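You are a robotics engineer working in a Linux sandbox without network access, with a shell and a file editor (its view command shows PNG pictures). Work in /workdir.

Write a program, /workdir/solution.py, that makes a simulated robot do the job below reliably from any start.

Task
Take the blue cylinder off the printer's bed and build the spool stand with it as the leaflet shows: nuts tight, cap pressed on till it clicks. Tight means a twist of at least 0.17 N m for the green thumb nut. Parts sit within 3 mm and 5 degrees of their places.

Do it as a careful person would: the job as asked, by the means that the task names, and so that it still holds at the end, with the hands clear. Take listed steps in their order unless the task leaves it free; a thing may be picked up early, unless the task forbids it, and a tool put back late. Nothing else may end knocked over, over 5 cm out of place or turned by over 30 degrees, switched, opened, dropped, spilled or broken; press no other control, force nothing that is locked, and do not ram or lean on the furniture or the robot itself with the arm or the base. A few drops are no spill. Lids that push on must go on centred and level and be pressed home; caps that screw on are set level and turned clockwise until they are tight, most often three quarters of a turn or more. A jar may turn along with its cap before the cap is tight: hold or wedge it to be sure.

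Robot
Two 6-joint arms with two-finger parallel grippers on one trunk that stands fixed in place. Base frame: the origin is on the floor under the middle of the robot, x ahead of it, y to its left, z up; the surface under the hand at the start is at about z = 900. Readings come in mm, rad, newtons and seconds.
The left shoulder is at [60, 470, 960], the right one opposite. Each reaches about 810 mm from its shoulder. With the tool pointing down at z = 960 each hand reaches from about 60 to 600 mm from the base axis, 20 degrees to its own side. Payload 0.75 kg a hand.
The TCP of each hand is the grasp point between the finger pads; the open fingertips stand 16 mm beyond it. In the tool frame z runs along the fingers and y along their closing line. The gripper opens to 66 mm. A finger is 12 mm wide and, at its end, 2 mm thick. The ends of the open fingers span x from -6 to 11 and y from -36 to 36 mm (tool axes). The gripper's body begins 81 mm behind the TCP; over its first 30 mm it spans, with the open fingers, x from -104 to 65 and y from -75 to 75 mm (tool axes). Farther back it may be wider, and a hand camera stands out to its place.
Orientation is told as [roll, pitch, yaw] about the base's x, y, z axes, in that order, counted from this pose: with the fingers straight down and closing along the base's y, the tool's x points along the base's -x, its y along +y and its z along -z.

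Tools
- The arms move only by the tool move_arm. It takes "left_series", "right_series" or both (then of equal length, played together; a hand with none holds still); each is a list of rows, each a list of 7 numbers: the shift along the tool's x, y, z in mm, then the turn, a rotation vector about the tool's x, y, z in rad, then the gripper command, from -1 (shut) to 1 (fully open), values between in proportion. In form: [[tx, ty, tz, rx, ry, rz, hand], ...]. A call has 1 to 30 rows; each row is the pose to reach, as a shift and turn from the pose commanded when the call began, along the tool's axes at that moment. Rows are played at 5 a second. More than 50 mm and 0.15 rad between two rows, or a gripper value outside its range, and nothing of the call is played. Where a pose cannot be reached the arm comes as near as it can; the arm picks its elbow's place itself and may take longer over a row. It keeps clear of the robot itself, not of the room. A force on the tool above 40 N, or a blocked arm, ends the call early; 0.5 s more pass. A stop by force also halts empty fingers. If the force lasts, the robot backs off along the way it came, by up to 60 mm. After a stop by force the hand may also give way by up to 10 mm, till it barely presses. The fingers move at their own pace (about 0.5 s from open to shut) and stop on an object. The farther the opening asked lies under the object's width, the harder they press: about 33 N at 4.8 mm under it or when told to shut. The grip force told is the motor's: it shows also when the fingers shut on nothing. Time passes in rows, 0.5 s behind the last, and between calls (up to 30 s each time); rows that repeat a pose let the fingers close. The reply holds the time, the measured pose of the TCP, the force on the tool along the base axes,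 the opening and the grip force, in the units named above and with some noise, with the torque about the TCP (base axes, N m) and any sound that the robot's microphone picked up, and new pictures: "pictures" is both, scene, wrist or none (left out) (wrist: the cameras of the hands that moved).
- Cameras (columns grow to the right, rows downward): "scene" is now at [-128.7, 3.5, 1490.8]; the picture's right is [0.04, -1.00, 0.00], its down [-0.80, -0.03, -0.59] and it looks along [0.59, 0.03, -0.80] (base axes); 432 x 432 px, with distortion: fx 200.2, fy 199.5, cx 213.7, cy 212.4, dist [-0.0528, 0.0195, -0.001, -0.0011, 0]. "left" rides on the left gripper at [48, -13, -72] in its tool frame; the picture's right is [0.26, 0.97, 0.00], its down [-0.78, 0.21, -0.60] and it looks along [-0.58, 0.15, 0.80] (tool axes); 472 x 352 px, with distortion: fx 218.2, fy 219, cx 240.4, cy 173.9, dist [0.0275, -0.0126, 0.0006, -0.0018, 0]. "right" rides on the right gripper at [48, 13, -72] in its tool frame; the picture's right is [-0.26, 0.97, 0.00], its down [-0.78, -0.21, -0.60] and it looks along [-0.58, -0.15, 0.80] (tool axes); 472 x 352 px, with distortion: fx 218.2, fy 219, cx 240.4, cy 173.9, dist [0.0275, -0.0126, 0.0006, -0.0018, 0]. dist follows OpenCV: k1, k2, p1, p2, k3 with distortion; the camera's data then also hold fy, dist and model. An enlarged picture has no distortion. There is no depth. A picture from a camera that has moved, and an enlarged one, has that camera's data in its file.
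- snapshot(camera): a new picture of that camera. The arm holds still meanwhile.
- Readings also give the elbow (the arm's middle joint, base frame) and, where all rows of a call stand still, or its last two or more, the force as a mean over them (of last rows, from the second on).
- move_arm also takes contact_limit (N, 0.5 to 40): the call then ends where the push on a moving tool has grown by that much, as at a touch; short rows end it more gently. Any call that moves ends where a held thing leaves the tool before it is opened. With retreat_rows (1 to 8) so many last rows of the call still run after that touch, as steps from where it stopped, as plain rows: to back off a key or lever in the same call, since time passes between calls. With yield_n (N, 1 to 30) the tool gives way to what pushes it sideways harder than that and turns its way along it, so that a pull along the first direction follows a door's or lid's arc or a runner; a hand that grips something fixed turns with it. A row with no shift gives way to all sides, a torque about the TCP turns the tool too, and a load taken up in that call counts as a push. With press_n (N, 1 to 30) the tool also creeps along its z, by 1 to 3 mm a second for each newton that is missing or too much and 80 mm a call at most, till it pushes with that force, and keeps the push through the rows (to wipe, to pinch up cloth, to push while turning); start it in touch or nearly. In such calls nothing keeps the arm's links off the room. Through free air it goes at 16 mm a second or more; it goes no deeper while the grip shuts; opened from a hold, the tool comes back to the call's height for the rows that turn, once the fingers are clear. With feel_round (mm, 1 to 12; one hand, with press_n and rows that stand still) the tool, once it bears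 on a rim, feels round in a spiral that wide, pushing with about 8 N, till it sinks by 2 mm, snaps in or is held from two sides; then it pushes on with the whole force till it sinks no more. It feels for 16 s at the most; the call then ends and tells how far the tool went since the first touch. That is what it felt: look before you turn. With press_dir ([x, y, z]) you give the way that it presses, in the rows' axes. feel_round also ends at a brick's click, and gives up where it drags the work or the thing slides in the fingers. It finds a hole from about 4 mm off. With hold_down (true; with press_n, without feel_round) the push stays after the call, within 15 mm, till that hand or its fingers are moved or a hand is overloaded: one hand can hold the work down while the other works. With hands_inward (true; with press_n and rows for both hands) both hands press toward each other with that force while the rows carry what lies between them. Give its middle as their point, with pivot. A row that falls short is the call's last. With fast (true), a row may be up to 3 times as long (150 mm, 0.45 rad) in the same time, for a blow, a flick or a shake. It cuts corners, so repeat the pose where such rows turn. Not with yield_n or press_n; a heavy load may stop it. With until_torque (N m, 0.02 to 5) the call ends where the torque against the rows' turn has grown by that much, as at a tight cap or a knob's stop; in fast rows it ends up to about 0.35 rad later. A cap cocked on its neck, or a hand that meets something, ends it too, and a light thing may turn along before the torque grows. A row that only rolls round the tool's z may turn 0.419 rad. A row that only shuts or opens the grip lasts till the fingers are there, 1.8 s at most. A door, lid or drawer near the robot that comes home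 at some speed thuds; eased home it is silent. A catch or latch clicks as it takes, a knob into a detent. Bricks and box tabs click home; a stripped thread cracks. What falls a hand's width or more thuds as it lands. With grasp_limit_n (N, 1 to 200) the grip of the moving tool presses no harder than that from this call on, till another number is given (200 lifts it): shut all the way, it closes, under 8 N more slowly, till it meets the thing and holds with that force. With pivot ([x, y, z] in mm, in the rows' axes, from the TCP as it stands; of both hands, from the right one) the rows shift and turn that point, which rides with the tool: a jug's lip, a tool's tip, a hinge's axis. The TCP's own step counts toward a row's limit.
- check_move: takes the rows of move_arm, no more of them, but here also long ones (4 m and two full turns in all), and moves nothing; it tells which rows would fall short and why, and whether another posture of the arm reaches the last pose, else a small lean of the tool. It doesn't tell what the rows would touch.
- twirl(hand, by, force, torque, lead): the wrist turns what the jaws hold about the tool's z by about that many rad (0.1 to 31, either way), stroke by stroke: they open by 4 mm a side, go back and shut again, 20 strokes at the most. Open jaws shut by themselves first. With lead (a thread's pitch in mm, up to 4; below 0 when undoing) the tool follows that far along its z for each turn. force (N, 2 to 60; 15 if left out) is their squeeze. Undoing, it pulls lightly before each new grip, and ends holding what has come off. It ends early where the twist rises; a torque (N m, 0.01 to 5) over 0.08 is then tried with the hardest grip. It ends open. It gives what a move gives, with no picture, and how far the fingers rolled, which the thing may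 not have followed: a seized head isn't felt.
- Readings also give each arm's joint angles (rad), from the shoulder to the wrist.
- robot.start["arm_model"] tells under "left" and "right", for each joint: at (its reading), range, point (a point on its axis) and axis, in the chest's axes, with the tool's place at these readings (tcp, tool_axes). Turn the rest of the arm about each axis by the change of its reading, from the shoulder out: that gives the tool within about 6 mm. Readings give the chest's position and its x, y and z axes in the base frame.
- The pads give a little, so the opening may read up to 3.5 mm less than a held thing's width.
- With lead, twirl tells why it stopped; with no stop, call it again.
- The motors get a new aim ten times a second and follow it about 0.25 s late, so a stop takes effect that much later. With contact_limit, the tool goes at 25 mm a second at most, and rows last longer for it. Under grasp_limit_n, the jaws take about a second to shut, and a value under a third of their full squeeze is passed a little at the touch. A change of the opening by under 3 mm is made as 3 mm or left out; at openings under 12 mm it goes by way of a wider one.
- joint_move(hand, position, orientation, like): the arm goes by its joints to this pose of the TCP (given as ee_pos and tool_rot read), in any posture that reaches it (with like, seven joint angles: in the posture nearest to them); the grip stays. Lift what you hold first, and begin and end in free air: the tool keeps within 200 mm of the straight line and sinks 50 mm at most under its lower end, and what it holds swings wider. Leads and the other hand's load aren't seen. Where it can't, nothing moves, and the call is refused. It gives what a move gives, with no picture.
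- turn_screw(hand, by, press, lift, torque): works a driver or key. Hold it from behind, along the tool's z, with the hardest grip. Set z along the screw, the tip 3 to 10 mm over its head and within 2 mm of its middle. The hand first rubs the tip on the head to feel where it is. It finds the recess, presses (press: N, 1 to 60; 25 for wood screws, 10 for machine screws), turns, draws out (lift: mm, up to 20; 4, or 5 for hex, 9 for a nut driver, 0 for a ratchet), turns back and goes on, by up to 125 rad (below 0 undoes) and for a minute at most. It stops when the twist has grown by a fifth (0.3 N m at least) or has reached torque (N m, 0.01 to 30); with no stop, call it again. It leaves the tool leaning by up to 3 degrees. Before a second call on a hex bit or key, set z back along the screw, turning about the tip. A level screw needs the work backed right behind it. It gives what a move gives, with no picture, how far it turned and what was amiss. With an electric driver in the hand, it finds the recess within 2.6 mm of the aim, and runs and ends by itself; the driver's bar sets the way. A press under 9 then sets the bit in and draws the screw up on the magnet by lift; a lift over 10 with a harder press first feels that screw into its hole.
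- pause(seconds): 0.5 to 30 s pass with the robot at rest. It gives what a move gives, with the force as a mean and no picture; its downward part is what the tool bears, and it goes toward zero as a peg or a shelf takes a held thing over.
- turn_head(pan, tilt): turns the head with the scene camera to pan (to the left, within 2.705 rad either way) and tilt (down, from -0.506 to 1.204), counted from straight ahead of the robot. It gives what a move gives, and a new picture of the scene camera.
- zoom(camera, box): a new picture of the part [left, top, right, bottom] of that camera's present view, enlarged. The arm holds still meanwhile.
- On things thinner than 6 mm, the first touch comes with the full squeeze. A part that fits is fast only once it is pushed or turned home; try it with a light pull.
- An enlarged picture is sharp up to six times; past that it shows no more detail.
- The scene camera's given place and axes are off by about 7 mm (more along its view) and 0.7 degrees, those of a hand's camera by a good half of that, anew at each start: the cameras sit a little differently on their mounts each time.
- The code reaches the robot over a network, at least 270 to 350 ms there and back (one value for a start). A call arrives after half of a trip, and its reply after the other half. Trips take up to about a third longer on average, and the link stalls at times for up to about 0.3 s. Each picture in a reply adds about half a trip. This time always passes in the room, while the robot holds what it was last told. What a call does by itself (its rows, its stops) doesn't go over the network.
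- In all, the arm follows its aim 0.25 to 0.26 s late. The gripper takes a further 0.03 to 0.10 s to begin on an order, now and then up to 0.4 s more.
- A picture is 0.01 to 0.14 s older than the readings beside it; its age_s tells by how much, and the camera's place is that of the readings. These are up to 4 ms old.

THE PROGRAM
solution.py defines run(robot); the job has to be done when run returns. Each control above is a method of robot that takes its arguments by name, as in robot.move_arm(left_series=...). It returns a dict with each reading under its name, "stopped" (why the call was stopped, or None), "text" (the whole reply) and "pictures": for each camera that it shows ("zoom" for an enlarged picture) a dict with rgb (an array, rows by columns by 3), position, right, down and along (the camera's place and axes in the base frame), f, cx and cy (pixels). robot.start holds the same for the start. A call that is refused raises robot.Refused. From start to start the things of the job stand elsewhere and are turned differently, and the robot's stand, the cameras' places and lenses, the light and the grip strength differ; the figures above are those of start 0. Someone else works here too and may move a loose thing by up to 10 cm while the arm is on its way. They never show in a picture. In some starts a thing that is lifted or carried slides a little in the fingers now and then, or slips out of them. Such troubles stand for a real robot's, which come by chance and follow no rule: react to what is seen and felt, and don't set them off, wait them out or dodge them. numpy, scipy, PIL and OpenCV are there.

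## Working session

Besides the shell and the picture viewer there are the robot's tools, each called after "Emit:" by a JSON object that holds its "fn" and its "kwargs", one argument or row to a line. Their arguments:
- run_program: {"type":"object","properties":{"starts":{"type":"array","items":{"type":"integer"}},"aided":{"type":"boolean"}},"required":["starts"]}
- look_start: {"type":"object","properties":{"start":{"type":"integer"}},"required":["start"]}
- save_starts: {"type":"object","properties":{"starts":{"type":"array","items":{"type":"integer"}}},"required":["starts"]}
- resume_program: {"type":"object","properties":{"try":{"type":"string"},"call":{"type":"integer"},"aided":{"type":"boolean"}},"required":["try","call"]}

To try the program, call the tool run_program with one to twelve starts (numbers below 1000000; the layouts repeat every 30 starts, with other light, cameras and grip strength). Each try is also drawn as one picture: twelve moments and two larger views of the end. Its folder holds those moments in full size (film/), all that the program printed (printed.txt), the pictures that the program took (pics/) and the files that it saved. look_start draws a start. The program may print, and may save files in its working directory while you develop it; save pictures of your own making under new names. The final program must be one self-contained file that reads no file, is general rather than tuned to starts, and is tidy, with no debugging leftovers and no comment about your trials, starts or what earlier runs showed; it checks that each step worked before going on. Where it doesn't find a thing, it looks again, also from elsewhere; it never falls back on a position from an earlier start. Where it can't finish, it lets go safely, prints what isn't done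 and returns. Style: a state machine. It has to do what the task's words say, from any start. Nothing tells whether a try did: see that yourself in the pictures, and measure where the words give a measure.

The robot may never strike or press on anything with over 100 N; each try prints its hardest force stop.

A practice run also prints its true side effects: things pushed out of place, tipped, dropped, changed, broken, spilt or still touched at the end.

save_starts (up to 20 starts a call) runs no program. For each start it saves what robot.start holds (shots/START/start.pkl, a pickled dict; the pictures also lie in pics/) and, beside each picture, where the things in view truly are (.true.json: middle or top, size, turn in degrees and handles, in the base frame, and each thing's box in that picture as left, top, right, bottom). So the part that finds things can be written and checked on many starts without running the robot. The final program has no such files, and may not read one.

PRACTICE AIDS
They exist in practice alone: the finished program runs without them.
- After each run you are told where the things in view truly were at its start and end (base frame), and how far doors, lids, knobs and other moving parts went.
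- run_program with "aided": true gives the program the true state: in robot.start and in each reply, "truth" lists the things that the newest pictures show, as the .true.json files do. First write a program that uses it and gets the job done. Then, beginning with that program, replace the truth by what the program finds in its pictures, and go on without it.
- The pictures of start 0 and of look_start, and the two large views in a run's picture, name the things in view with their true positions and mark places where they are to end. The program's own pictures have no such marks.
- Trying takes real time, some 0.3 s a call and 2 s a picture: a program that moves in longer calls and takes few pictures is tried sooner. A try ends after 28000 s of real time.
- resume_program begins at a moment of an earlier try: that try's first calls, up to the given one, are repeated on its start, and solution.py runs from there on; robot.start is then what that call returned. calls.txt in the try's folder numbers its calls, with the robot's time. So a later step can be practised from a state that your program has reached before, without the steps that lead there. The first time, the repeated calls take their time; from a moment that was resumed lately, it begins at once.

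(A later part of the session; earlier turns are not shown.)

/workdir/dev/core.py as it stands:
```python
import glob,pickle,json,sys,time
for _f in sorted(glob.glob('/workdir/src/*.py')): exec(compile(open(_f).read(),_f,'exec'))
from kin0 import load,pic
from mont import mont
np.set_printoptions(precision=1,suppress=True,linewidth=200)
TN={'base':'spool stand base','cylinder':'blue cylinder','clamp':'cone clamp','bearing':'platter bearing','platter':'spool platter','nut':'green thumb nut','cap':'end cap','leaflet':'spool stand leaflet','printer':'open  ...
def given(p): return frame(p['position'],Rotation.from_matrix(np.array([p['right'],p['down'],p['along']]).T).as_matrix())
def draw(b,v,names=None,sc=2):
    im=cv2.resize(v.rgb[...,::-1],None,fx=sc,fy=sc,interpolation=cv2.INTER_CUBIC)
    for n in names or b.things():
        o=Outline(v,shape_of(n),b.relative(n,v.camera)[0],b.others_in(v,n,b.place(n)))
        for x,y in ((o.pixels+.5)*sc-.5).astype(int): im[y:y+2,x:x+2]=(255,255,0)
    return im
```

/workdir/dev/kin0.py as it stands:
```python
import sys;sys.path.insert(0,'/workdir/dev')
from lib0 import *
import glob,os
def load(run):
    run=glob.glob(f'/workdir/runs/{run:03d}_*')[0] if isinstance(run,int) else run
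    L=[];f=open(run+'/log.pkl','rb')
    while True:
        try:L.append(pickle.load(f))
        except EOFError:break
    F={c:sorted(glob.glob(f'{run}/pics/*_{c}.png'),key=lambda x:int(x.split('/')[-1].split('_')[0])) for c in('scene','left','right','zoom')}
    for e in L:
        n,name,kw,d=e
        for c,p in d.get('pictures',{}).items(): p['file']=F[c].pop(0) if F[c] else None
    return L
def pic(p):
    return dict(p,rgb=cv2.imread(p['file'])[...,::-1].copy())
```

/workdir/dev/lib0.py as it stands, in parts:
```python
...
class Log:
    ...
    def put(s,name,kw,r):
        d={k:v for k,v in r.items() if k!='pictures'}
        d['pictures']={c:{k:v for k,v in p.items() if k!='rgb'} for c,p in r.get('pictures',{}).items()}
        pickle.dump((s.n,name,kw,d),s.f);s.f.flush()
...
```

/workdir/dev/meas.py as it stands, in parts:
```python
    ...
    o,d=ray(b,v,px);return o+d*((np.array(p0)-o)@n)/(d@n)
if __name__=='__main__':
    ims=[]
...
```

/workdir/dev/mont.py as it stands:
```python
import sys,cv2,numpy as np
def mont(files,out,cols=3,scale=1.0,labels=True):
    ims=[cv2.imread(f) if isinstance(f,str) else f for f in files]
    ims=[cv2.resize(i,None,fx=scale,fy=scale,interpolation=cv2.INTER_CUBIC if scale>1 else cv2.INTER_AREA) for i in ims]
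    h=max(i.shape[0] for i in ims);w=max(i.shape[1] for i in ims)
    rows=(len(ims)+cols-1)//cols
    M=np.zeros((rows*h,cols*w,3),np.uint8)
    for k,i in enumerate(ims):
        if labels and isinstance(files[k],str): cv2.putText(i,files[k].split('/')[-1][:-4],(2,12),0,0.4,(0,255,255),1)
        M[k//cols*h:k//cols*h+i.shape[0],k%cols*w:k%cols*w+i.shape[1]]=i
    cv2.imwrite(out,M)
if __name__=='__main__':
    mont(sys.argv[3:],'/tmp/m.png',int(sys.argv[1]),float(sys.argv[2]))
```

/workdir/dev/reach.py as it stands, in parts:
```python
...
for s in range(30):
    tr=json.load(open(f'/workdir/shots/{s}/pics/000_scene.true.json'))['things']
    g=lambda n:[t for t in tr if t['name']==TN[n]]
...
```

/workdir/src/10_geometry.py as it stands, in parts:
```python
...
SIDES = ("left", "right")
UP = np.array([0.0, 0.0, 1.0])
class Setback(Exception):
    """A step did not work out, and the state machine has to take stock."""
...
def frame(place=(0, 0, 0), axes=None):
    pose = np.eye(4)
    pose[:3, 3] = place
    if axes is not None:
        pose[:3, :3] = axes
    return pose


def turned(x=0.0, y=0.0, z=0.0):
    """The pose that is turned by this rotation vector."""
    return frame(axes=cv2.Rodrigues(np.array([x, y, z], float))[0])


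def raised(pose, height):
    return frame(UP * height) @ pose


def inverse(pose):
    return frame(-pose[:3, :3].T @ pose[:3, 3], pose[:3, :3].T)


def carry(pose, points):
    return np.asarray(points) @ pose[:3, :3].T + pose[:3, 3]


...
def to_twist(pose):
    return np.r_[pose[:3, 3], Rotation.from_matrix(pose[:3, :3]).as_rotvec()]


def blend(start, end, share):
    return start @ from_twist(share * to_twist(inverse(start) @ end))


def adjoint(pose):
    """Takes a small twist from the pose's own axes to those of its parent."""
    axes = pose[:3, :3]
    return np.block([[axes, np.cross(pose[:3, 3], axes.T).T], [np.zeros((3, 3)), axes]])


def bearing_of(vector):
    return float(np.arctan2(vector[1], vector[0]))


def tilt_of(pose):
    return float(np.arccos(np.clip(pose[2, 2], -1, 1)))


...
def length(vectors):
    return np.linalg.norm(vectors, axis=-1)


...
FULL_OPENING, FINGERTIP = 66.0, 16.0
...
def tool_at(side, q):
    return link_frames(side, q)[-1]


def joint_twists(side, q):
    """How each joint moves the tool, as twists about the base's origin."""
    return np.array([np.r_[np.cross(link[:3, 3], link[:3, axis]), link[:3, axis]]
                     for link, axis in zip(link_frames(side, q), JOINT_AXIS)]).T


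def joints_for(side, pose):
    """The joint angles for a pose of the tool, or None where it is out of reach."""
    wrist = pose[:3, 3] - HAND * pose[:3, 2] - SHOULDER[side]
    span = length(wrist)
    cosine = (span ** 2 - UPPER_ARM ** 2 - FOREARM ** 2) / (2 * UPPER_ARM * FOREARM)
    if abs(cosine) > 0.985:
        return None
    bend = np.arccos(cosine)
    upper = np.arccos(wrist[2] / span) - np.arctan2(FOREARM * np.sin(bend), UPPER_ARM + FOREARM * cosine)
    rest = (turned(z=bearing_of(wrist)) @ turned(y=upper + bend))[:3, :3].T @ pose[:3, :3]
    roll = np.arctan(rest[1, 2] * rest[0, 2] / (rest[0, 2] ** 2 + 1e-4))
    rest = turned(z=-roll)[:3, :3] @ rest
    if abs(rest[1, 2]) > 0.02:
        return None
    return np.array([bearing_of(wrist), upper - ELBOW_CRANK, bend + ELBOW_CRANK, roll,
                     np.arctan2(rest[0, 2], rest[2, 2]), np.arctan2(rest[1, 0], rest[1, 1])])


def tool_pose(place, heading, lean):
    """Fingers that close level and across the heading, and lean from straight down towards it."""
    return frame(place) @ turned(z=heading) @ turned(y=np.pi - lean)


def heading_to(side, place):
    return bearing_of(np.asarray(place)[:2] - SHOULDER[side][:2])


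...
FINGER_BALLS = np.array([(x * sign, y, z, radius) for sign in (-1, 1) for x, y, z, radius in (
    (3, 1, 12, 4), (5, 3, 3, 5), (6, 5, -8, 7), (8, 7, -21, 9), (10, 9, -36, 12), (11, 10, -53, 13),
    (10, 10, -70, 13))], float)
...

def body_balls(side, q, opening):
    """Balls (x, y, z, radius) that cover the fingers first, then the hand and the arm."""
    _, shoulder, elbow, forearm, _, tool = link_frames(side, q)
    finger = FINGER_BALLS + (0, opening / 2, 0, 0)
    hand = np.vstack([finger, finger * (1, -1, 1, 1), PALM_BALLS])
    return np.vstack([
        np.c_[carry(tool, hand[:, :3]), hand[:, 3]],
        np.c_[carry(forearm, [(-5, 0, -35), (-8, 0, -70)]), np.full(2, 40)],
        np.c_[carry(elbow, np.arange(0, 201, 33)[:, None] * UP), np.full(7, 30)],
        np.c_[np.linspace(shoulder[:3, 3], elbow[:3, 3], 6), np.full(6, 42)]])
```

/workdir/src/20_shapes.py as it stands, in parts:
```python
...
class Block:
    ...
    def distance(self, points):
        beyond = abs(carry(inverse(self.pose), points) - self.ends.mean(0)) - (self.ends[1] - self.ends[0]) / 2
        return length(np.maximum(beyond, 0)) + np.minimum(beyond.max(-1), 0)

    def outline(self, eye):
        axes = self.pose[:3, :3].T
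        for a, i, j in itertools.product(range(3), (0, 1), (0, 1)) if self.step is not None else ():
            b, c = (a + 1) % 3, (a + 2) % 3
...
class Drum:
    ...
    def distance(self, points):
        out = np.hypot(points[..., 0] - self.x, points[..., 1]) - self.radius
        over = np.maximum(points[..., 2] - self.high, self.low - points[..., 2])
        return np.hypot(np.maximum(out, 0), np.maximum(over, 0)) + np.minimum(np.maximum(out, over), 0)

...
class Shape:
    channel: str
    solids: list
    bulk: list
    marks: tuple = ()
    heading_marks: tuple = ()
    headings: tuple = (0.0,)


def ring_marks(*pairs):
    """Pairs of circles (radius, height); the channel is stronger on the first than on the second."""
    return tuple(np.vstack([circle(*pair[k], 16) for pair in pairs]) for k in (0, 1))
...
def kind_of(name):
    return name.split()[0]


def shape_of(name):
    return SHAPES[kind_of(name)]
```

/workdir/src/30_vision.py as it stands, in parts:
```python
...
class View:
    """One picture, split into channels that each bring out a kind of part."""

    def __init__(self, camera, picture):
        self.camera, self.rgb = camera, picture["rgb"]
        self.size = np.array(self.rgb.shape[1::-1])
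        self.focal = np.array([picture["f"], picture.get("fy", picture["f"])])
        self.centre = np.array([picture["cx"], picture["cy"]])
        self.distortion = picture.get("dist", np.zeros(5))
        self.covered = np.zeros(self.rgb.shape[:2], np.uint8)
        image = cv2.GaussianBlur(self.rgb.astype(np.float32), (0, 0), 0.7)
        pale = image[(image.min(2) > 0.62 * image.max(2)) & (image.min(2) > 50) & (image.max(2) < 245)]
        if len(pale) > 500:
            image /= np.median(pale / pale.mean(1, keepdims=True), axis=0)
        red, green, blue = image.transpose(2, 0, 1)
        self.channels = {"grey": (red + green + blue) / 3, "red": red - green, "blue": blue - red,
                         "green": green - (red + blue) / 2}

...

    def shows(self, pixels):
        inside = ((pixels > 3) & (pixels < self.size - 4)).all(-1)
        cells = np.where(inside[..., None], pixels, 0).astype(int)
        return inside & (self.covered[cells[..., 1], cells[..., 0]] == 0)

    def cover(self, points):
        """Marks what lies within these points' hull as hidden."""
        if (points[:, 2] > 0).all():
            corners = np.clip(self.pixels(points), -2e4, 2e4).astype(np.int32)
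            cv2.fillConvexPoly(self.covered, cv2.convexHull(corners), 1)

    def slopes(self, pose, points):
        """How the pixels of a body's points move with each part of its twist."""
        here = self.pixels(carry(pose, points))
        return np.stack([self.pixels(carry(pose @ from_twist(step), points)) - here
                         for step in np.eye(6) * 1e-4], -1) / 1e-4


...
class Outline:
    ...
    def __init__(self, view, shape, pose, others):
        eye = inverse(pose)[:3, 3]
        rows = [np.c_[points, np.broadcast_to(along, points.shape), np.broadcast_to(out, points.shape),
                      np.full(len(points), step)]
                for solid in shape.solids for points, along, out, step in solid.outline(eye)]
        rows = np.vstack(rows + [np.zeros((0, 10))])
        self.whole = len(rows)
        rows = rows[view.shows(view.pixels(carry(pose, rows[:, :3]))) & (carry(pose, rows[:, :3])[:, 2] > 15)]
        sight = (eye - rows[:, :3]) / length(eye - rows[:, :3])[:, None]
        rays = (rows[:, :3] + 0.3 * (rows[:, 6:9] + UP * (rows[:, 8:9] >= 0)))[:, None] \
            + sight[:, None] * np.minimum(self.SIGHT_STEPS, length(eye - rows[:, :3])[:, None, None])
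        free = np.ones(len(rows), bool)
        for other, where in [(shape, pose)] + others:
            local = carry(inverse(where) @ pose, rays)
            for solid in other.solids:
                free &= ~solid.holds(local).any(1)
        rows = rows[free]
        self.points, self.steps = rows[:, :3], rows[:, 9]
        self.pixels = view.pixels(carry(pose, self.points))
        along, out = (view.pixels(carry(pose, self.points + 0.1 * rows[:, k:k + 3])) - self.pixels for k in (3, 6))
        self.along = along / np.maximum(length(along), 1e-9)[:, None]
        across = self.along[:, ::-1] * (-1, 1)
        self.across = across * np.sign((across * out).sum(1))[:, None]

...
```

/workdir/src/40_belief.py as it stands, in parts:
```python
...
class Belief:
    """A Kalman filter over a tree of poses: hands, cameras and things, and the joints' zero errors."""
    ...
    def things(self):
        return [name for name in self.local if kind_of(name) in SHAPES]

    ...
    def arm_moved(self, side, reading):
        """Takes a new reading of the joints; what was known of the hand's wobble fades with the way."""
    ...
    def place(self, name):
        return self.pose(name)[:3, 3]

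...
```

```bash
cd /workdir && python3 - <<'E'
p='src/10_geometry.py';s=open(p).read()
s=s.replace("(rest[0, 2] ** 2 + 1e-4))","max(rest[0, 2] ** 2, 0.0025))")
s=s.replace('''def body_balls(side, q, opening):''','''def finger_faces(opening):
    """For each finger the planes (normal, offset) that bound it, in the tool's frame."""
    half = opening / 2
    faces = np.array([(0, 0, 1, FINGERTIP + 1.5), (1, 0, 0.295, 12.5), (-1, 0, 0.295, 12.5),
                      (0, -1, 0, -half), (0, 1, 0.29, half + 9.5)])
    return faces, faces * (1, -1, 1, 1)


def body_balls(side, q, opening):''')
open(p,'w').write(s)
p='src/30_vision.py';s=open(p).read()
s=s.replace('''        self.covered = np.zeros(self.rgb.shape[:2], np.uint8)
''','''        self.balls, self.wedges = balls, wedges
''').replace('def __init__(self, camera, picture):','def __init__(self, camera, picture, balls=np.zeros((0, 4)), wedges=()):')
i=s.index('    def shows(self, pixels):');j=s.index('    def slopes(self')
s=s[:i]+'''    def shows(self, pixels):
        return ((pixels > 3) & (pixels < self.size - 4)).all(-1)

    def sees(self, points):
        """Which points lie in the picture with none of the robot's balls and wedges in front of them."""
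        free = self.shows(self.pixels(points)) & (points[:, 2] > 15)
        shares = np.clip(points @ self.balls[:, :3].T / length(points)[:, None] ** 2, 0, 1)
        free &= (length(shares[..., None] * points[:, None] - self.balls[:, :3]) > self.balls[:, 3]).all(1)
        for faces in self.wedges:
            rates = points @ faces[:, :3].T + 1e-9
            shares = faces[:, 3] / rates
            free &= np.where(rates < 0, shares, 0).max(1) >= np.where(rates > 0, shares, 1).min(1).clip(max=1)
        return free

'''+s[j:]
s=s.replace("rows = rows[view.shows(view.pixels(carry(pose, rows[:, :3]))) & (carry(pose, rows[:, :3])[:, 2] > 15)]","rows = rows[view.sees(carry(pose, rows[:, :3]))]")
open(p,'w').write(s)
p='src/20_shapes.py';s=open(p).read()
s=s.replace('''        return length(np.maximum(beyond, 0)) + np.minimum(beyond.max(-1), 0)
''','''        return length(np.maximum(beyond, 0)) + np.minimum(beyond.max(-1), 0)

    def skin(self):
        return carry(self.pose, list(itertools.product(*self.ends.T)))
''')
s=s.replace('''    headings: tuple = (0.0,)
''','''    headings: tuple = (0.0,)

    def __post_init__(self):
        self.skin = np.vstack([solid.skin() for solid in self.bulk])
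''')
open(p,'w').write(s)
E
cat > src/50_arm.py <<'E'
# ---------------------------------------------------------------- driving the robot

JOINT_SIGNS = {"left": np.array([-1, 1, 1, -1, 1, -1]), "right": np.ones(6)}
STIFFNESS = 1000 * np.array([43.0, 265.0, 227.0, 10.4, 37.0, 10.4])
FRICTION_LEAD = np.array([(-3, -37, -14, -2.5, -7, -3), (2.5, -4, 2, 4, 1.5, 4)]) / 1000
ROWS_PER_CALL = 30


class Arm:
    """Drives one arm along true joint angles, aiming each motor ahead by what sag and friction take."""

    def __init__(self, rig, side):
        self.rig, self.belief, self.side, self.camera = rig, rig.belief, side, side + " camera"
        self.lead = FRICTION_LEAD.copy()
        self.command = self.read_pose()
        self.grip = FULL_OPENING
        self.held = None

    def reading(self, name):
        return np.array(self.rig.reply[f"{self.side}_{name}"], float)

    def read_pose(self):
        return frame(self.reading("ee_pos"), Rotation.from_euler("xyz", self.reading("tool_rot")).as_matrix()) \
            @ turned(y=np.pi)

    def read_joints(self):
        """The joint readings, sharpened by the finer reading of the tool's place."""
        q = np.delete(self.reading("joint angles"), 2) * JOINT_SIGNS[self.side]
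        tool = tool_at(self.side, q)
        weights = np.array([10, 10, 10, 2000, 2000, 2000])
        slopes = weights[:, None] * adjoint(inverse(tool)) @ joint_twists(self.side, q)
        misses = weights * to_twist(inverse(tool) @ self.read_pose())
        return q + np.linalg.solve(slopes.T @ slopes + 2000 ** 2 * np.eye(6), slopes.T @ misses)

    @property
    def joints(self):
        return self.belief.joints(self.side)

    @property
    def pose(self):
        return self.belief.pose(self.side)

    @property
    def opening(self):
        return float(self.reading("opening"))

    def solve(self, pose):
        q = joints_for(self.side, pose @ inverse(self.belief.local[self.side]))
        if q is None:
            raise Setback(f"a pose is out of the {self.side} arm's reach")
        return q

    def play(self, poses):
        """Sends commanded poses as rows."""
        for first in range(0, len(poses), ROWS_PER_CALL):
            batch = poses[first:first + ROWS_PER_CALL]
            rows = [[*map(float, to_twist(inverse(self.command) @ pose)), 2 * self.grip / FULL_OPENING - 1]
                    for pose in batch]
            reply = self.rig.call("move_arm", **{self.side + "_series": rows})
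            self.command = self.read_pose() if reply["stopped"] else batch[-1]
            if reply["stopped"]:
                raise Setback(f"the {self.side} arm was stopped: {reply['stopped']}")

    def follow(self, path, pace=30.0, push=0.0, free=True):
        """Goes through joint angles at a pace in mm a row, pushing down with so many newtons."""
        here, poses = self.joints, [self.command]
        before = here
        for q in path:
            way = np.clip((q - here) / 0.0008, -1, 1)
            here = np.where(abs(way) == 1, q, here)
            aim = q - self.belief.zero[self.side] + self.lead.mean(0) + way * (self.lead[1] - self.lead[0]) / 2
            load = np.r_[-push * UP, np.cross(tool_at(self.side, q)[:3, 3], -push * UP)]
            start, end = poses[-1], tool_at(self.side, aim + load @ joint_twists(self.side, q) / STIFFNESS)
            twist = to_twist(inverse(start) @ end)
            count = int(max(length(twist[:3]) / pace, length(twist[3:]) / 0.14)) + 1
            poses += [blend(start, end, (k + 1) / count) for k in range(count)]
        self.play(poses[1:] + poses[-1:])
        if free:
            for joint in np.flatnonzero((abs(way) == 1) & (abs(self.joints - before) > 0.001)):
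                lead = self.lead[int(way[joint] > 0)]
                lead[joint] += 0.5 * np.clip(path[-1][joint] - self.joints[joint], -0.012, 0.012)

    def glide(self, goal, start=None, pace=15.0, **options):
        """Moves the tool along a straight line."""
        start = self.pose if start is None else start
        count = int(length(goal[:3, 3] - start[:3, 3]) / (0.9 * pace)) + 1
        self.follow([self.solve(blend(start, goal, (k + 1) / count)) for k in range(count)], pace, **options)

    def settle(self, goal, across=0.7, upright=1.5, tries=6):
        """Corrects the tool's pose until it is that near to the goal."""
        for _ in range(tries):
            miss = self.pose[:3, 3] - goal[:3, 3]
            twist = to_twist(inverse(goal) @ self.pose)
            if length(miss[:2]) < across and abs(miss[2]) < upright and length(twist[3:]) < across / 50:
                return True
            self.glide(goal)
        return False

    def swing(self, q):
        """Lets the robot move by its joints, which is the only safe way through a straight wrist."""
        aim = q - self.belief.zero[self.side] + self.lead.mean(0)
        pose = tool_at(self.side, aim)
        angles = Rotation.from_matrix((pose @ turned(y=np.pi))[:3, :3]).as_euler("xyz")
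        reply = self.rig.call("joint_move", hand=self.side, position=pose[:3, 3].tolist(), orientation=angles.tolist(),
                              like=np.insert(aim * JOINT_SIGNS[self.side], 2, 0).tolist())
        self.command = self.read_pose() if reply["stopped"] else pose
        if reply["stopped"]:
            raise Setback(f"the {self.side} arm was stopped: {reply['stopped']}")

    def travel(self, route):
        for q in route:
            if q[4] * self.joints[4] < 0 or min(abs(q[4]), abs(self.joints[4])) < 0.2:
                self.swing(q)
            else:
                self.follow(joint_line(self.joints, q)[1:], pace=40)

    def open_to(self, opening):
        self.grip = float(np.clip(opening, 0, FULL_OPENING))
        self.play([self.command] * 2)


def joint_line(start, end):
    return np.linspace(start, end, 2 + int((abs(end - start) / (0.05, 0.06, 0.09, 0.1, 0.1, 0.1)).max()))


class Rig:
    """The robot with its arms and cameras, and the belief that they feed."""

    def __init__(self, robot):
        self.robot, self.reply, self.belief = robot, robot.start, Belief()
        self.arms = {side: Arm(self, side) for side in SIDES}
        self.lenses = {name: View(name, picture) for name, picture in robot.start["pictures"].items()}
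        self.heard = ""
        self.note(robot.start)

    def note(self, reply):
        self.reply = reply
        self.heard += reply.get("text", "")
        for side, arm in self.arms.items():
            self.belief.arm_moved(side, arm.read_joints())
        return reply

    def call(self, control, **arguments):
        try:
            return self.note(getattr(self.robot, control)(**arguments))
        except self.robot.Refused as refusal:
            raise Setback(f"{control} was refused: {refusal}") from refusal

    def face_table(self):
        picture = self.call("turn_head", pan=0.0, tilt=0.7)["pictures"]["scene"]
        axes = Rotation.from_matrix(np.transpose([picture[axis] for axis in ("right", "down", "along")]))
        self.belief.put("scene camera", None, frame(picture["position"], axes.as_matrix()), (5, 5, 8, 0.01, 0.01, 0.01))

    def view(self, camera, points, margin=12.0):
        """An enlarged picture of these points, or None if the camera does not face them."""
        lens, to_camera = self.lenses[kind_of(camera)], inverse(self.belief.pose(camera))
        points = carry(to_camera, points)
        if not lens.sees(points).any():
            return None
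        pixels = np.vstack([lens.pixels(points + (k, k, 0)) for k in (-margin, margin)]).clip(0, lens.size)
        half = lens.size * np.clip((np.ptp(pixels, axis=0) / lens.size).max(), 1 / 6, 1) / 2
        middle = np.clip((pixels.min(0) + pixels.max(0)) / 2, half, lens.size - half)
        box = [int(round(edge)) for edge in (*(middle - half), *(middle + half))]
        picture = self.robot.zoom(camera=kind_of(camera), box=box)["pictures"]["zoom"]
        balls, wedges = [], []
        for arm in self.arms.values():
            hand = to_camera @ arm.pose
            for faces in finger_faces(arm.opening):
                normals = faces[:, :3] @ hand[:3, :3].T
                wedges.append(np.c_[normals, faces[:, 3] + normals @ hand[:3, 3]])
            if arm.camera != camera:
                balls.append(body_balls(arm.side, arm.joints, arm.opening)[2 * len(FINGER_BALLS):])
        balls = np.vstack(balls)
        return View(camera, picture, np.c_[carry(to_camera, balls[:, :3]), balls[:, 3] + 5], wedges)

    def look(self, camera, names, points=None):
        """Measures things in a new picture, and tells which of them it showed where they were expected."""
        if points is None:
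            points = np.vstack([carry(self.belief.pose(name), shape_of(name).skin) for name in names])
        view = self.view(camera, points)
        return [name for name in names if view and self.belief.see(view, name)]


E
python3 - <<'E'
p='/workdir/src/10_geometry.py';s=open(p).read()
s=s.replace('''(0, -1, 0, -half), (0, 1, 0.29, half + 9.5)])''','''(0, -1, 0, -half), (0, 1, 0.29, half + 9.5), (0, 0, -1, 75)])''')
open(p,'w').write(s)
import json
for s in range(30):
    tr=json.load(open(f'/workdir/shots/{s}/pics/000_scene.true.json'))['things']
    g=lambda n:[t for t in tr if t['name']==n]
    c=g('cone clamp');y=g('blue cylinder');p=g('open glue pot')
    print(s,c and (c[0]['centre'][:2],c[0]['yaw']),y and y[0]['centre'][:2],p and p[0]['centre'][:2],end=' | ')
E
grep -h -i -m3 "out of reach" -r runs/009_start0/printed.txt | cut -c1-400; python3 - <<'E'
import sys;sys.path.insert(0,'/workdir/dev')
from kin0 import *
L=load(9)
print(L[0][3]['arm_model']['right'])
for n,name,kw,d in L:
    if 'reach' in d.get('text','') or d.get('stopped'): print(n,name,d.get('stopped'),'|',d['text'][:420].replace('\n',' ; '));break
E
```

```text
0 ([531.0, -149.0], 101.0) [761.0, -267.0] [570.0, -15.0] | 1 ([523.0, -229.0], -157.0) [776.0, -209.0] [570.0, 35.0] | 2 ([440.0, -380.0], -45.0) [737.0, -421.0] [570.0, -115.0] | 3 ([536.0, -391.0], -133.0) [779.0, -367.0] [570.0, -115.0] | 4 ([453.0, -180.0], 79.0) [727.0, -237.0] [570.0, 35.0] | 5 ([488.0, -240.0], -65.0) [766.0, -282.0] [570.0, -15.0] | 6 ([533.0, -365.0], -144.0) [720.0, -394.0] [570.0, -115.0] | 7 ([474.0, -146.0], 10.0) [827.0, -318.0] [620.0, -15.0] | 8 ([461.0, -206.0], -142.0) [696.0, -283.0] [570.0, 35.0] | 9 ([475.0, -214.0], -85.0) [696.0, -358.0] [570.0, -15.0] | 10 ([473.0, -298.0], 159.0) [772.0, -298.0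] [570.0, -15.0] | 11 ([531.0, -218.0], 166.0) [766.0, -291.0] [570.0, 35.0] | 12 ([469.0, -285.0], 10.0) [693.0, -290.0] [570.0, -15.0] | 13 ([431.0, -235.0], 161.0) [736.0, -276.0] [570.0, 35.0] | 14 ([461.0, -333.0], 12.0) [751.0, -327.0] [570.0, -65.0] | 15 ([485.0, -267.0], 35.0) [792.0, -305.0] [570.0, -65.0] | 16 ([481.0, -451.0], -64.0) [745.0, -480.0] [570.0, -165.0] | 17 ([550.0, -217.0], -18.0) [800.0, -272.0] [620.0, 35.0] | 18 ([451.0, -320.0], 156.0) [778.0, -358.0] [570.0, -65.0] | 19 ([531.0, -180.0], 20.0) [756.0, -208.0] [570.0, 35.0] | 20 ([519.0, -105.0], -83.0) [757.0, -162.0] [570.0, 135.0] | 21 ([555.0, -331.0], 96.0) [818.0, -310.0] [620.0, -15.0] | 22 ([519.0, -262.0], -20.0) [721.0, -255.0] [570.0, 35.0] | 23 ([508.0, -277.0], 39.0) [768.0, -221.0] [570.0, 35.0] | 24 ([522.0, -169.0], 163.0) [823.0, -331.0] [620.0, -15.0] | 25 ([497.0, -395.0], -129.0) [778.0, -386.0] [620.0, -115.0] | 26 ([539.0, -276.0], -47.0) [748.0, -281.0] [570.0, 35.0] | 27 ([531.0, -100.0], -30.0) [744.0, -233.0] [620.0, 35.0] | 28 ([505.0, -232.0], 72.0) [784.0, -220.0] [570.0, 35.0] | 29 ([535.0, -141.0], -164.0) [749.0, -274.0] [570.0, 35.0] | {'at': [1.04598, 0.2351, 0.0, 1.08053, 0.0007, 1.83644, 1.0451], 'range': [[-3.05433, 3.05433], [-1.81514, 1.22173], [0.0, 0.0], [0.03491, 3.10669], [-3.05433, 3.05433], [-1.8326, 2.19911], [-3.05433, 3.05433]], 'point': [[60.0, -470.0, -48.1], [60.0, -470.0, 0.0], [60.0, -470.0, 0.0], [124.0, -359.4, 277.9], [221.0, -192.0, 328.4], [269.5, -108.2, 353.6], [268.9, -109.1, 248.9]], 'axis': [[0.0, 0.0, 1.0], [-0.8654, 0.5011, 0.0], [0.0, 0.0, 0.0], [-0.8654, 0.5011, 0.0], [0.4848, 0.8374, 0.2525], [-0.8655, 0.5009, 0.0006], [-0.0058, -0.0087, -0.9999]], 'slides': [False, False, False, False, False, False, False], 'tcp': [268.4, -110.0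, 153.9], 'tool_axes': [[-1.0, -0.0001, 0.005], [-0.0002, 1.0, -0.0087], [-0.005, -0.0087, -1.0]]}
10 move_arm None | time_s: 17.3 ; left_ee_pos: [60.2, 197.7, 1113.9] ; left_tool_rot: [-0.002, 0.024, -1.571] ; left_ft_force: [0.2, -3.0, 1.3] ; left_wrist_torque: [0.08, 0.04, 0.03] ; left_opening: 65.9 ; left_gripper_force: 0.1 ; left_joint angles: [1.569, -0.258, 0.0, 1.667, 0.002, 1.758, -0.002] ; left_elbow: [60.0, 489.0, 1265.0] ; right_ee_pos: [177.5, 101.6, 1195.3] ; right_tool_rot: [0.693, -1.55, 0.665] ; right_ft_force: [-4.1, 1.2, 3.6] ; right_wri
```

```bash
cd /workdir && cat > src/60_plan.py <<'E'
# ---------------------------------------------------------------- planning

REST = {"left": np.array([-2.0, -0.12, 1.6, 0, 1.66, 0]), "right": np.array([-0.75, -0.25, 1.65, 0, 1.74, 0])}
LIFT, PULL_IN = np.array([0, -1, 0, 0, 1, 0]), np.array([0, -0.65, 1, 0, -0.35, 0])
SWERVES = np.arange(-1.8, 1.81, 0.15)
STAND_OFF = 65.0
FINGER_COUNT = 2 * len(FINGER_BALLS)


def pinch(height, lean, depth=9.0, x=0.0, skew=0.0):
    """The tool's pose in a part's frame, with the pads touching it so deep beyond the tool's centre."""
    return tool_pose((x, 0, height), skew, lean) @ frame(-UP * depth)


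GRIPS = {
    "cylinder": [pinch(height, lean, 3) for height in (70, 80, 92, 106) for lean in (1.0, 1.15, 1.3, 1.45, 1.55)],
    "clamp": [pinch(23, lean, 6, -STUD_X, skew) for lean in (0.65, 0.78, 0.9, 1.0) for skew in (-0.2, 0, 0.2)],
    "nut": [pinch(11, lean) for lean in (0.4, 0.55, 0.7, 0.8, 0.88)],
    "bearing": [pinch(10.5, lean) for lean in (0.4, 0.55, 0.7, 0.8, 0.88)],
    "platter": [pinch(38, lean, 4) for lean in (0.2, 0.4, 0.55, 0.7, 0.85, 1.0, 1.15)],
    "cap": [pinch(12, lean, 7) for lean in (0.2, 0.4, 0.55, 0.7, 0.8, 0.9)],
}


def backed(pose, distance):
    return pose @ frame(-UP * distance)


class Room:
    """What one arm has to keep clear of, as it stands now."""

    def __init__(self, rig, side, ignore=(), load=None):
        belief, self.side = rig.belief, side
        self.things = [(inverse(belief.pose(name)), shape_of(name)) for name in belief.things()
                       if name not in ignore and name != load]
        self.load = carry(belief.local[load], shape_of(load).skin) if load else np.zeros((0, 3))

    def gap(self, q, opening):
        """The least distance of the arm and its load from things, and of all but the fingers from the table."""
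        balls = body_balls(self.side, q, opening)
        gap = min(40, 2 * (balls[FINGER_COUNT:, 2] - balls[FINGER_COUNT:, 3] - TABLE_Z).min())
        if len(self.load):
            balls = np.vstack([balls, np.pad(carry(tool_at(self.side, q), self.load), ((0, 0), (0, 1)))])
        for to_thing, shape in self.things:
            local = carry(to_thing, balls[:, :3])
            near = length(local) < length(shape.skin).max() + balls[:, 3] + gap
            if near.any():
                gap = min(gap, *((solid.distance(local[near]) - balls[near, 3]).min() for solid in shape.bulk))
        return gap

    def cost(self, pose, opening):
        """How awkward a pose of the tool is: near to things, to full stretch or to a straight wrist."""
        q = joints_for(self.side, pose)
        if q is None or (q < JOINT_LOW).any() or (q > JOINT_HIGH).any() or (abs(q[4]) < 0.25 and abs(q[3]) > 0.02):
            return np.inf
        gap = self.gap(q, opening)
        if gap < -6:
            return np.inf
        return (max(20 - gap, 0) / 7) ** 2 + (max(0.95 - q[2], 0) / 0.25) ** 2 + q[3] ** 2 + 0.1 * q[5] ** 2 \
            + 3 * max(0.35 - abs(q[4]), 0)

    def best(self, choices, opening):
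        """Of several lists of poses, the cost and the index of the least awkward."""
        least, best = np.inf, None
        for index, poses in enumerate(choices):
            total = 0.0
            for pose in poses:
                total += self.cost(pose, opening)
                if total >= least:
                    break
            else:
                least, best = total, index
        return least, best

    def route(self, start, end, opening):
        """Joint angles to pass on the way to others, lifted and pulled in as far as things demand."""
        wanted = min(25, self.gap(start, opening), self.gap(end, opening)) - 1
        far = length(tool_at(self.side, start)[:3, 3] - tool_at(self.side, end)[:3, 3]) > 120
        routes = [] if far else [[end]]
        for height, pull in itertools.product((1000, 1060, 1120, 1190), (0, 0.4, 0.9, 1.4)):
            routes.append([self.lifted(start, height, pull), self.lifted(end, height, pull), end])
        least, best = np.inf, None
        for route in sorted(routes, key=lambda route: length(np.diff([start] + route, axis=0)).sum()):
            path = np.vstack([joint_line(a, b)[1:] for a, b in zip([start] + route, route)])
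            way = np.minimum(*(length((path - q) * (450, 450, 300, 150, 150, 80)) for q in (start, end)))
            lack = max((min(25, wanted + 0.15 * gone) - self.gap(q, opening)) for q, gone in zip(path, way))
            if lack < least:
                least, best = lack, route
            if lack <= 0:
                break
        if least > 22:
            raise Setback(f"the {self.side} arm finds no clear way")
        return best

    def lifted(self, q, height, pull):
        q = q + PULL_IN * np.clip(2.0 - q[2], 0, pull)
        while tool_at(self.side, q)[2, 3] < height and q[1] > -0.9:
            q = np.minimum(q + 0.03 * LIFT, JOINT_HIGH)
        return q


def headings(side, name, pose):
    """The ways in which an upright part may be taken to be turned, for an arm to grip it."""
    if kind_of(name) == "clamp":
        return [frame(pose[:3, 3]) @ turned(z=bearing_of(pose[:, 0]) + turn) for turn in (0, np.pi)]
    return [frame(pose[:3, 3]) @ turned(z=heading_to(side, pose[:, 3]) + swerve) for swerve in sorted(SWERVES, key=abs)]


@dataclass
class Transfer:
    """One arm's way to take a part and set it down; the turns index the part's headings at both ends."""
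    cost: float
    side: str
    part: str
    grip: np.ndarray
    take_turn: int
    set_turn: int


WIDTH = {"cylinder": 30.0, "clamp": 18.4, "nut": 24.6, "bearing": 54.6, "platter": 50.0, "cap": 42.2}


def jaw_room(part):
    return min(WIDTH[kind_of(part)] + 20, FULL_OPENING)


def plan_transfer(rig, side, part, source, target, rise):
    """The best grip for taking a part from one pose and lowering it from a rise onto another."""
    room, plans = Room(rig, side, ignore=[part]), []
    sources, targets = headings(side, part, source), headings(side, part, target)
    for grip in GRIPS[kind_of(part)]:
        take, take_turn = room.best([(pose @ grip, backed(pose @ grip, STAND_OFF)) for pose in sources], jaw_room(part))
        if take < np.inf:
            put, set_turn = room.best([(raised(pose @ grip, rise), pose @ grip) for pose in targets],
                                      WIDTH[kind_of(part)] + 8)
            plans.append(Transfer(take + put, side, part, grip, take_turn, set_turn))
    return min(plans, key=lambda plan: plan.cost, default=Transfer(np.inf, side, part, None, 0, 0))


E
cat > dev/tplan.py <<'E'
from core import *
class FakeRig: pass
def scene(s):
    tr=json.load(open(f'/workdir/shots/{s}/pics/000_scene.true.json'))['things']
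    g=lambda n:[t for t in tr if t['name']==TN[n]]
    r=FakeRig();b=r.belief=Belief()
    P=lambda t,z=900:frame((*t['centre'][:2],z))@turned(z=np.radians(t.get('yaw') or 0))
    for n in('base','clamp','bearing','platter','cap'): b.put(n,None,P(g(n)[0]),RESTING)
    b.put('cylinder',None,P(g('cylinder')[0],993),RESTING)
    for k,t in zip('ab',g('nut')): b.put('nut '+k,None,P(t),RESTING)
    for k,x in zip('ab',(-62,62)): b.put('stud '+k,'base',frame((x,0,0)),RESTING)
    if g('leaflet'): b.put('leaflet',None,P(g('leaflet')[0])@turned(z=np.pi/2)@frame((-96.5,-132.5,0)),RESTING)
    b.put('printer',None,frame((*(np.array(g('printer')[0]['centre'][:2])+(115,-277.5)),900)),RESTING)
    return r
if __name__=='__main__':
  for s in map(int,sys.argv[1:]) if len(sys.argv)>1 else range(30):
    r=scene(s);b=r.belief;t0=time.time();out=[];nuts=['nut a','nut b']
    for n,seat,rise in(('cylinder',(0,0,13),60),('clamp',(0,0,13),120),('nut',(-62,0,45),26),('nut',(62,0,45),26),('bearing',(0,0,63),93),('platter',(0,0,75),81),('cap',(0,0,131),25)):
        T=b.pose('base')@frame(seat)
        p=min([plan_transfer(r,h,m,b.pose(m),T,rise) for h in SIDES for m in(nuts if n=='nut' else [n])],key=lambda p:p.cost)
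        if n=='nut': nuts.remove(p.part)
        out.append(f"{n[:2]}:{p.side[0]}{p.cost:.0f}"+(f"/{np.pi-tilt_of(p.grip):.2f}" if p.cost<np.inf else '')+(f"h{p.grip[2,3]:.0f}" if n=='cylinder' and p.cost<np.inf else ''))
        b.put(p.part,'base',frame(seat),RESTING)
    print(s,int(time.time()-t0),*out)
E
cd dev && (python3 tplan.py $(seq 0 14) > /tmp/a & python3 tplan.py $(seq 15 29) > /tmp/b; wait; cat /tmp/a /tmp/b)
```

```text
0 2 cy:r3/1.55h92 cl:r6/0.65 nu:l4/0.40 nu:r4/0.40 be:r5/0.55 pl:l3/0.55 ca:l5/0.55
1 2 cy:r12/1.55h70 cl:r4/0.65 nu:l4/0.40 nu:r5/0.80 be:l5/0.55 pl:l2/0.40 ca:l5/0.40
2 3 cy:r0/1.55h92 cl:r6/0.65 nu:l4/0.55 nu:r4/0.40 be:r5/0.40 pl:r2/0.85 ca:r5/0.40
3 2 cy:r8/1.55h80 cl:r6/0.65 nu:r4/0.40 nu:r7/0.40 be:r5/0.40 pl:r2/0.85 ca:l7/0.90
4 2 cy:r0/1.55h92 cl:r5/0.65 nu:l4/0.40 nu:l10/0.40 be:l5/0.40 pl:l2/0.40 ca:l5/0.20
5 2 cy:r4/1.55h92 cl:r6/0.65 nu:l5/0.40 nu:r4/0.40 be:r5/0.55 pl:l2/0.70 ca:l5/0.55
6 2 cy:r0/1.55h92 cl:r5/0.65 nu:l4/0.55 nu:r5/0.55 be:r5/0.40 pl:r2/0.85 ca:r5/0.90
7 1 cy:r11/1.55h70 cl:r5/0.65 nu:l4/0.55 nu:r4/0.40 be:r5/0.70 pl:l2/0.70 ca:l5/0.55
8 2 cy:r0/1.55h92 cl:r4/0.65 nu:l4/0.40 nu:r4/0.55 be:l5/0.55 pl:l2/0.55 ca:l5/0.40
9 2 cy:r0/1.55h92 cl:r6/0.65 nu:l4/0.40 nu:r4/0.40 be:r5/0.55 pl:l2/0.55 ca:r5/0.80
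10 1 cy:r6/1.55h80 cl:r6/0.65 nu:l4/0.40 nu:r4/0.40 be:l5/0.80 pl:l3/0.55 ca:r5/0.80
11 2 cy:r4/1.55h92 cl:r5/0.65 nu:l4/0.55 nu:l8/0.55 be:l5/0.40 pl:l2/0.40 ca:l12/0.70
12 2 cy:r0/1.55h92 cl:r5/0.65 nu:r4/0.40 nu:l9/0.70 be:r5/0.55 pl:l2/0.70 ca:l5/0.55
13 2 cy:r0/1.55h92 cl:r6/0.65 nu:l5/0.40 nu:r4/0.40 be:l5/0.40 pl:l2/0.55 ca:l5/0.40
14 2 cy:r0/1.55h92 cl:r5/0.65 nu:r4/0.40 nu:r7/0.55 be:r5/0.40 pl:l2/0.70 ca:r5/0.80
15 2 cy:r13/1.55h70 cl:r4/0.65 nu:l4/0.40 nu:r4/0.40 be:r5/0.40 pl:l3/0.70 ca:r5/0.70
16 2 cy:r0/1.55h92 cl:r6/0.65 nu:r6/0.40 nu:r5/0.40 be:r5/0.40 pl:r2/0.70 ca:r5/0.55
17 1 cy:r1/1.55h92 cl:r8/0.90 nu:l4/0.40 nu:r5/0.70 be:l5/0.70 pl:l3/0.70 ca:l6/0.70
18 2 cy:r9/1.55h80 cl:r6/0.65 nu:r4/0.40 nu:l8/0.55 be:r5/0.55 pl:l4/0.85 ca:r5/0.80
19 2 cy:r2/1.55h80 cl:r5/0.65 nu:r5/0.55 nu:l4/0.40 be:r5/0.70 pl:l2/0.55 ca:l5/0.70
20 2 cy:r5/1.55h80 cl:r7/0.78 nu:l4/0.40 nu:r5/0.70 be:l5/0.40 pl:l2/0.55 ca:l5/0.20
21 1 cy:r6/1.55h80 cl:r6/0.65 nu:r4/0.40 nu:l4/0.55 be:r6/0.70 pl:l4/0.85 ca:r5/0.70
22 2 cy:r0/1.55h92 cl:r8/0.78 nu:l4/0.40 nu:r5/0.55 be:l5/0.55 pl:l2/0.55 ca:l5/0.55
23 2 cy:r8/1.55h80 cl:r4/0.65 nu:r4/0.40 nu:l4/0.40 be:r5/0.70 pl:l2/0.55 ca:l6/0.40
24 1 cy:r9/1.55h80 cl:r5/0.65 nu:l4/0.40 nu:r4/0.40 be:r6/0.70 pl:l2/0.70 ca:l5/0.55
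25 2 cy:r0/1.55h92 cl:r6/0.65 nu:l5/0.55 nu:r4/0.40 be:r5/0.40 pl:r3/1.00 ca:r6/0.55
26 2 cy:r0/1.55h92 cl:r6/0.65 nu:l4/0.40 nu:r4/0.40 be:r5/0.55 pl:l2/0.70 ca:l5/0.70
27 2 cy:r1/1.55h92 cl:l6/0.65 nu:l4/0.40 nu:r5/0.70 be:l5/0.40 pl:l2/0.55 ca:l5/0.40
28 2 cy:r12/1.55h70 cl:r6/0.65 nu:r4/0.55 nu:l4/0.40 be:l5/0.40 pl:l2/0.55 ca:r6/0.70
29 2 cy:r0/1.55h92 cl:r5/0.65 nu:r4/0.40 nu:l5/0.40 be:l5/0.55 pl:l2/0.55 ca:l5/0.55
```

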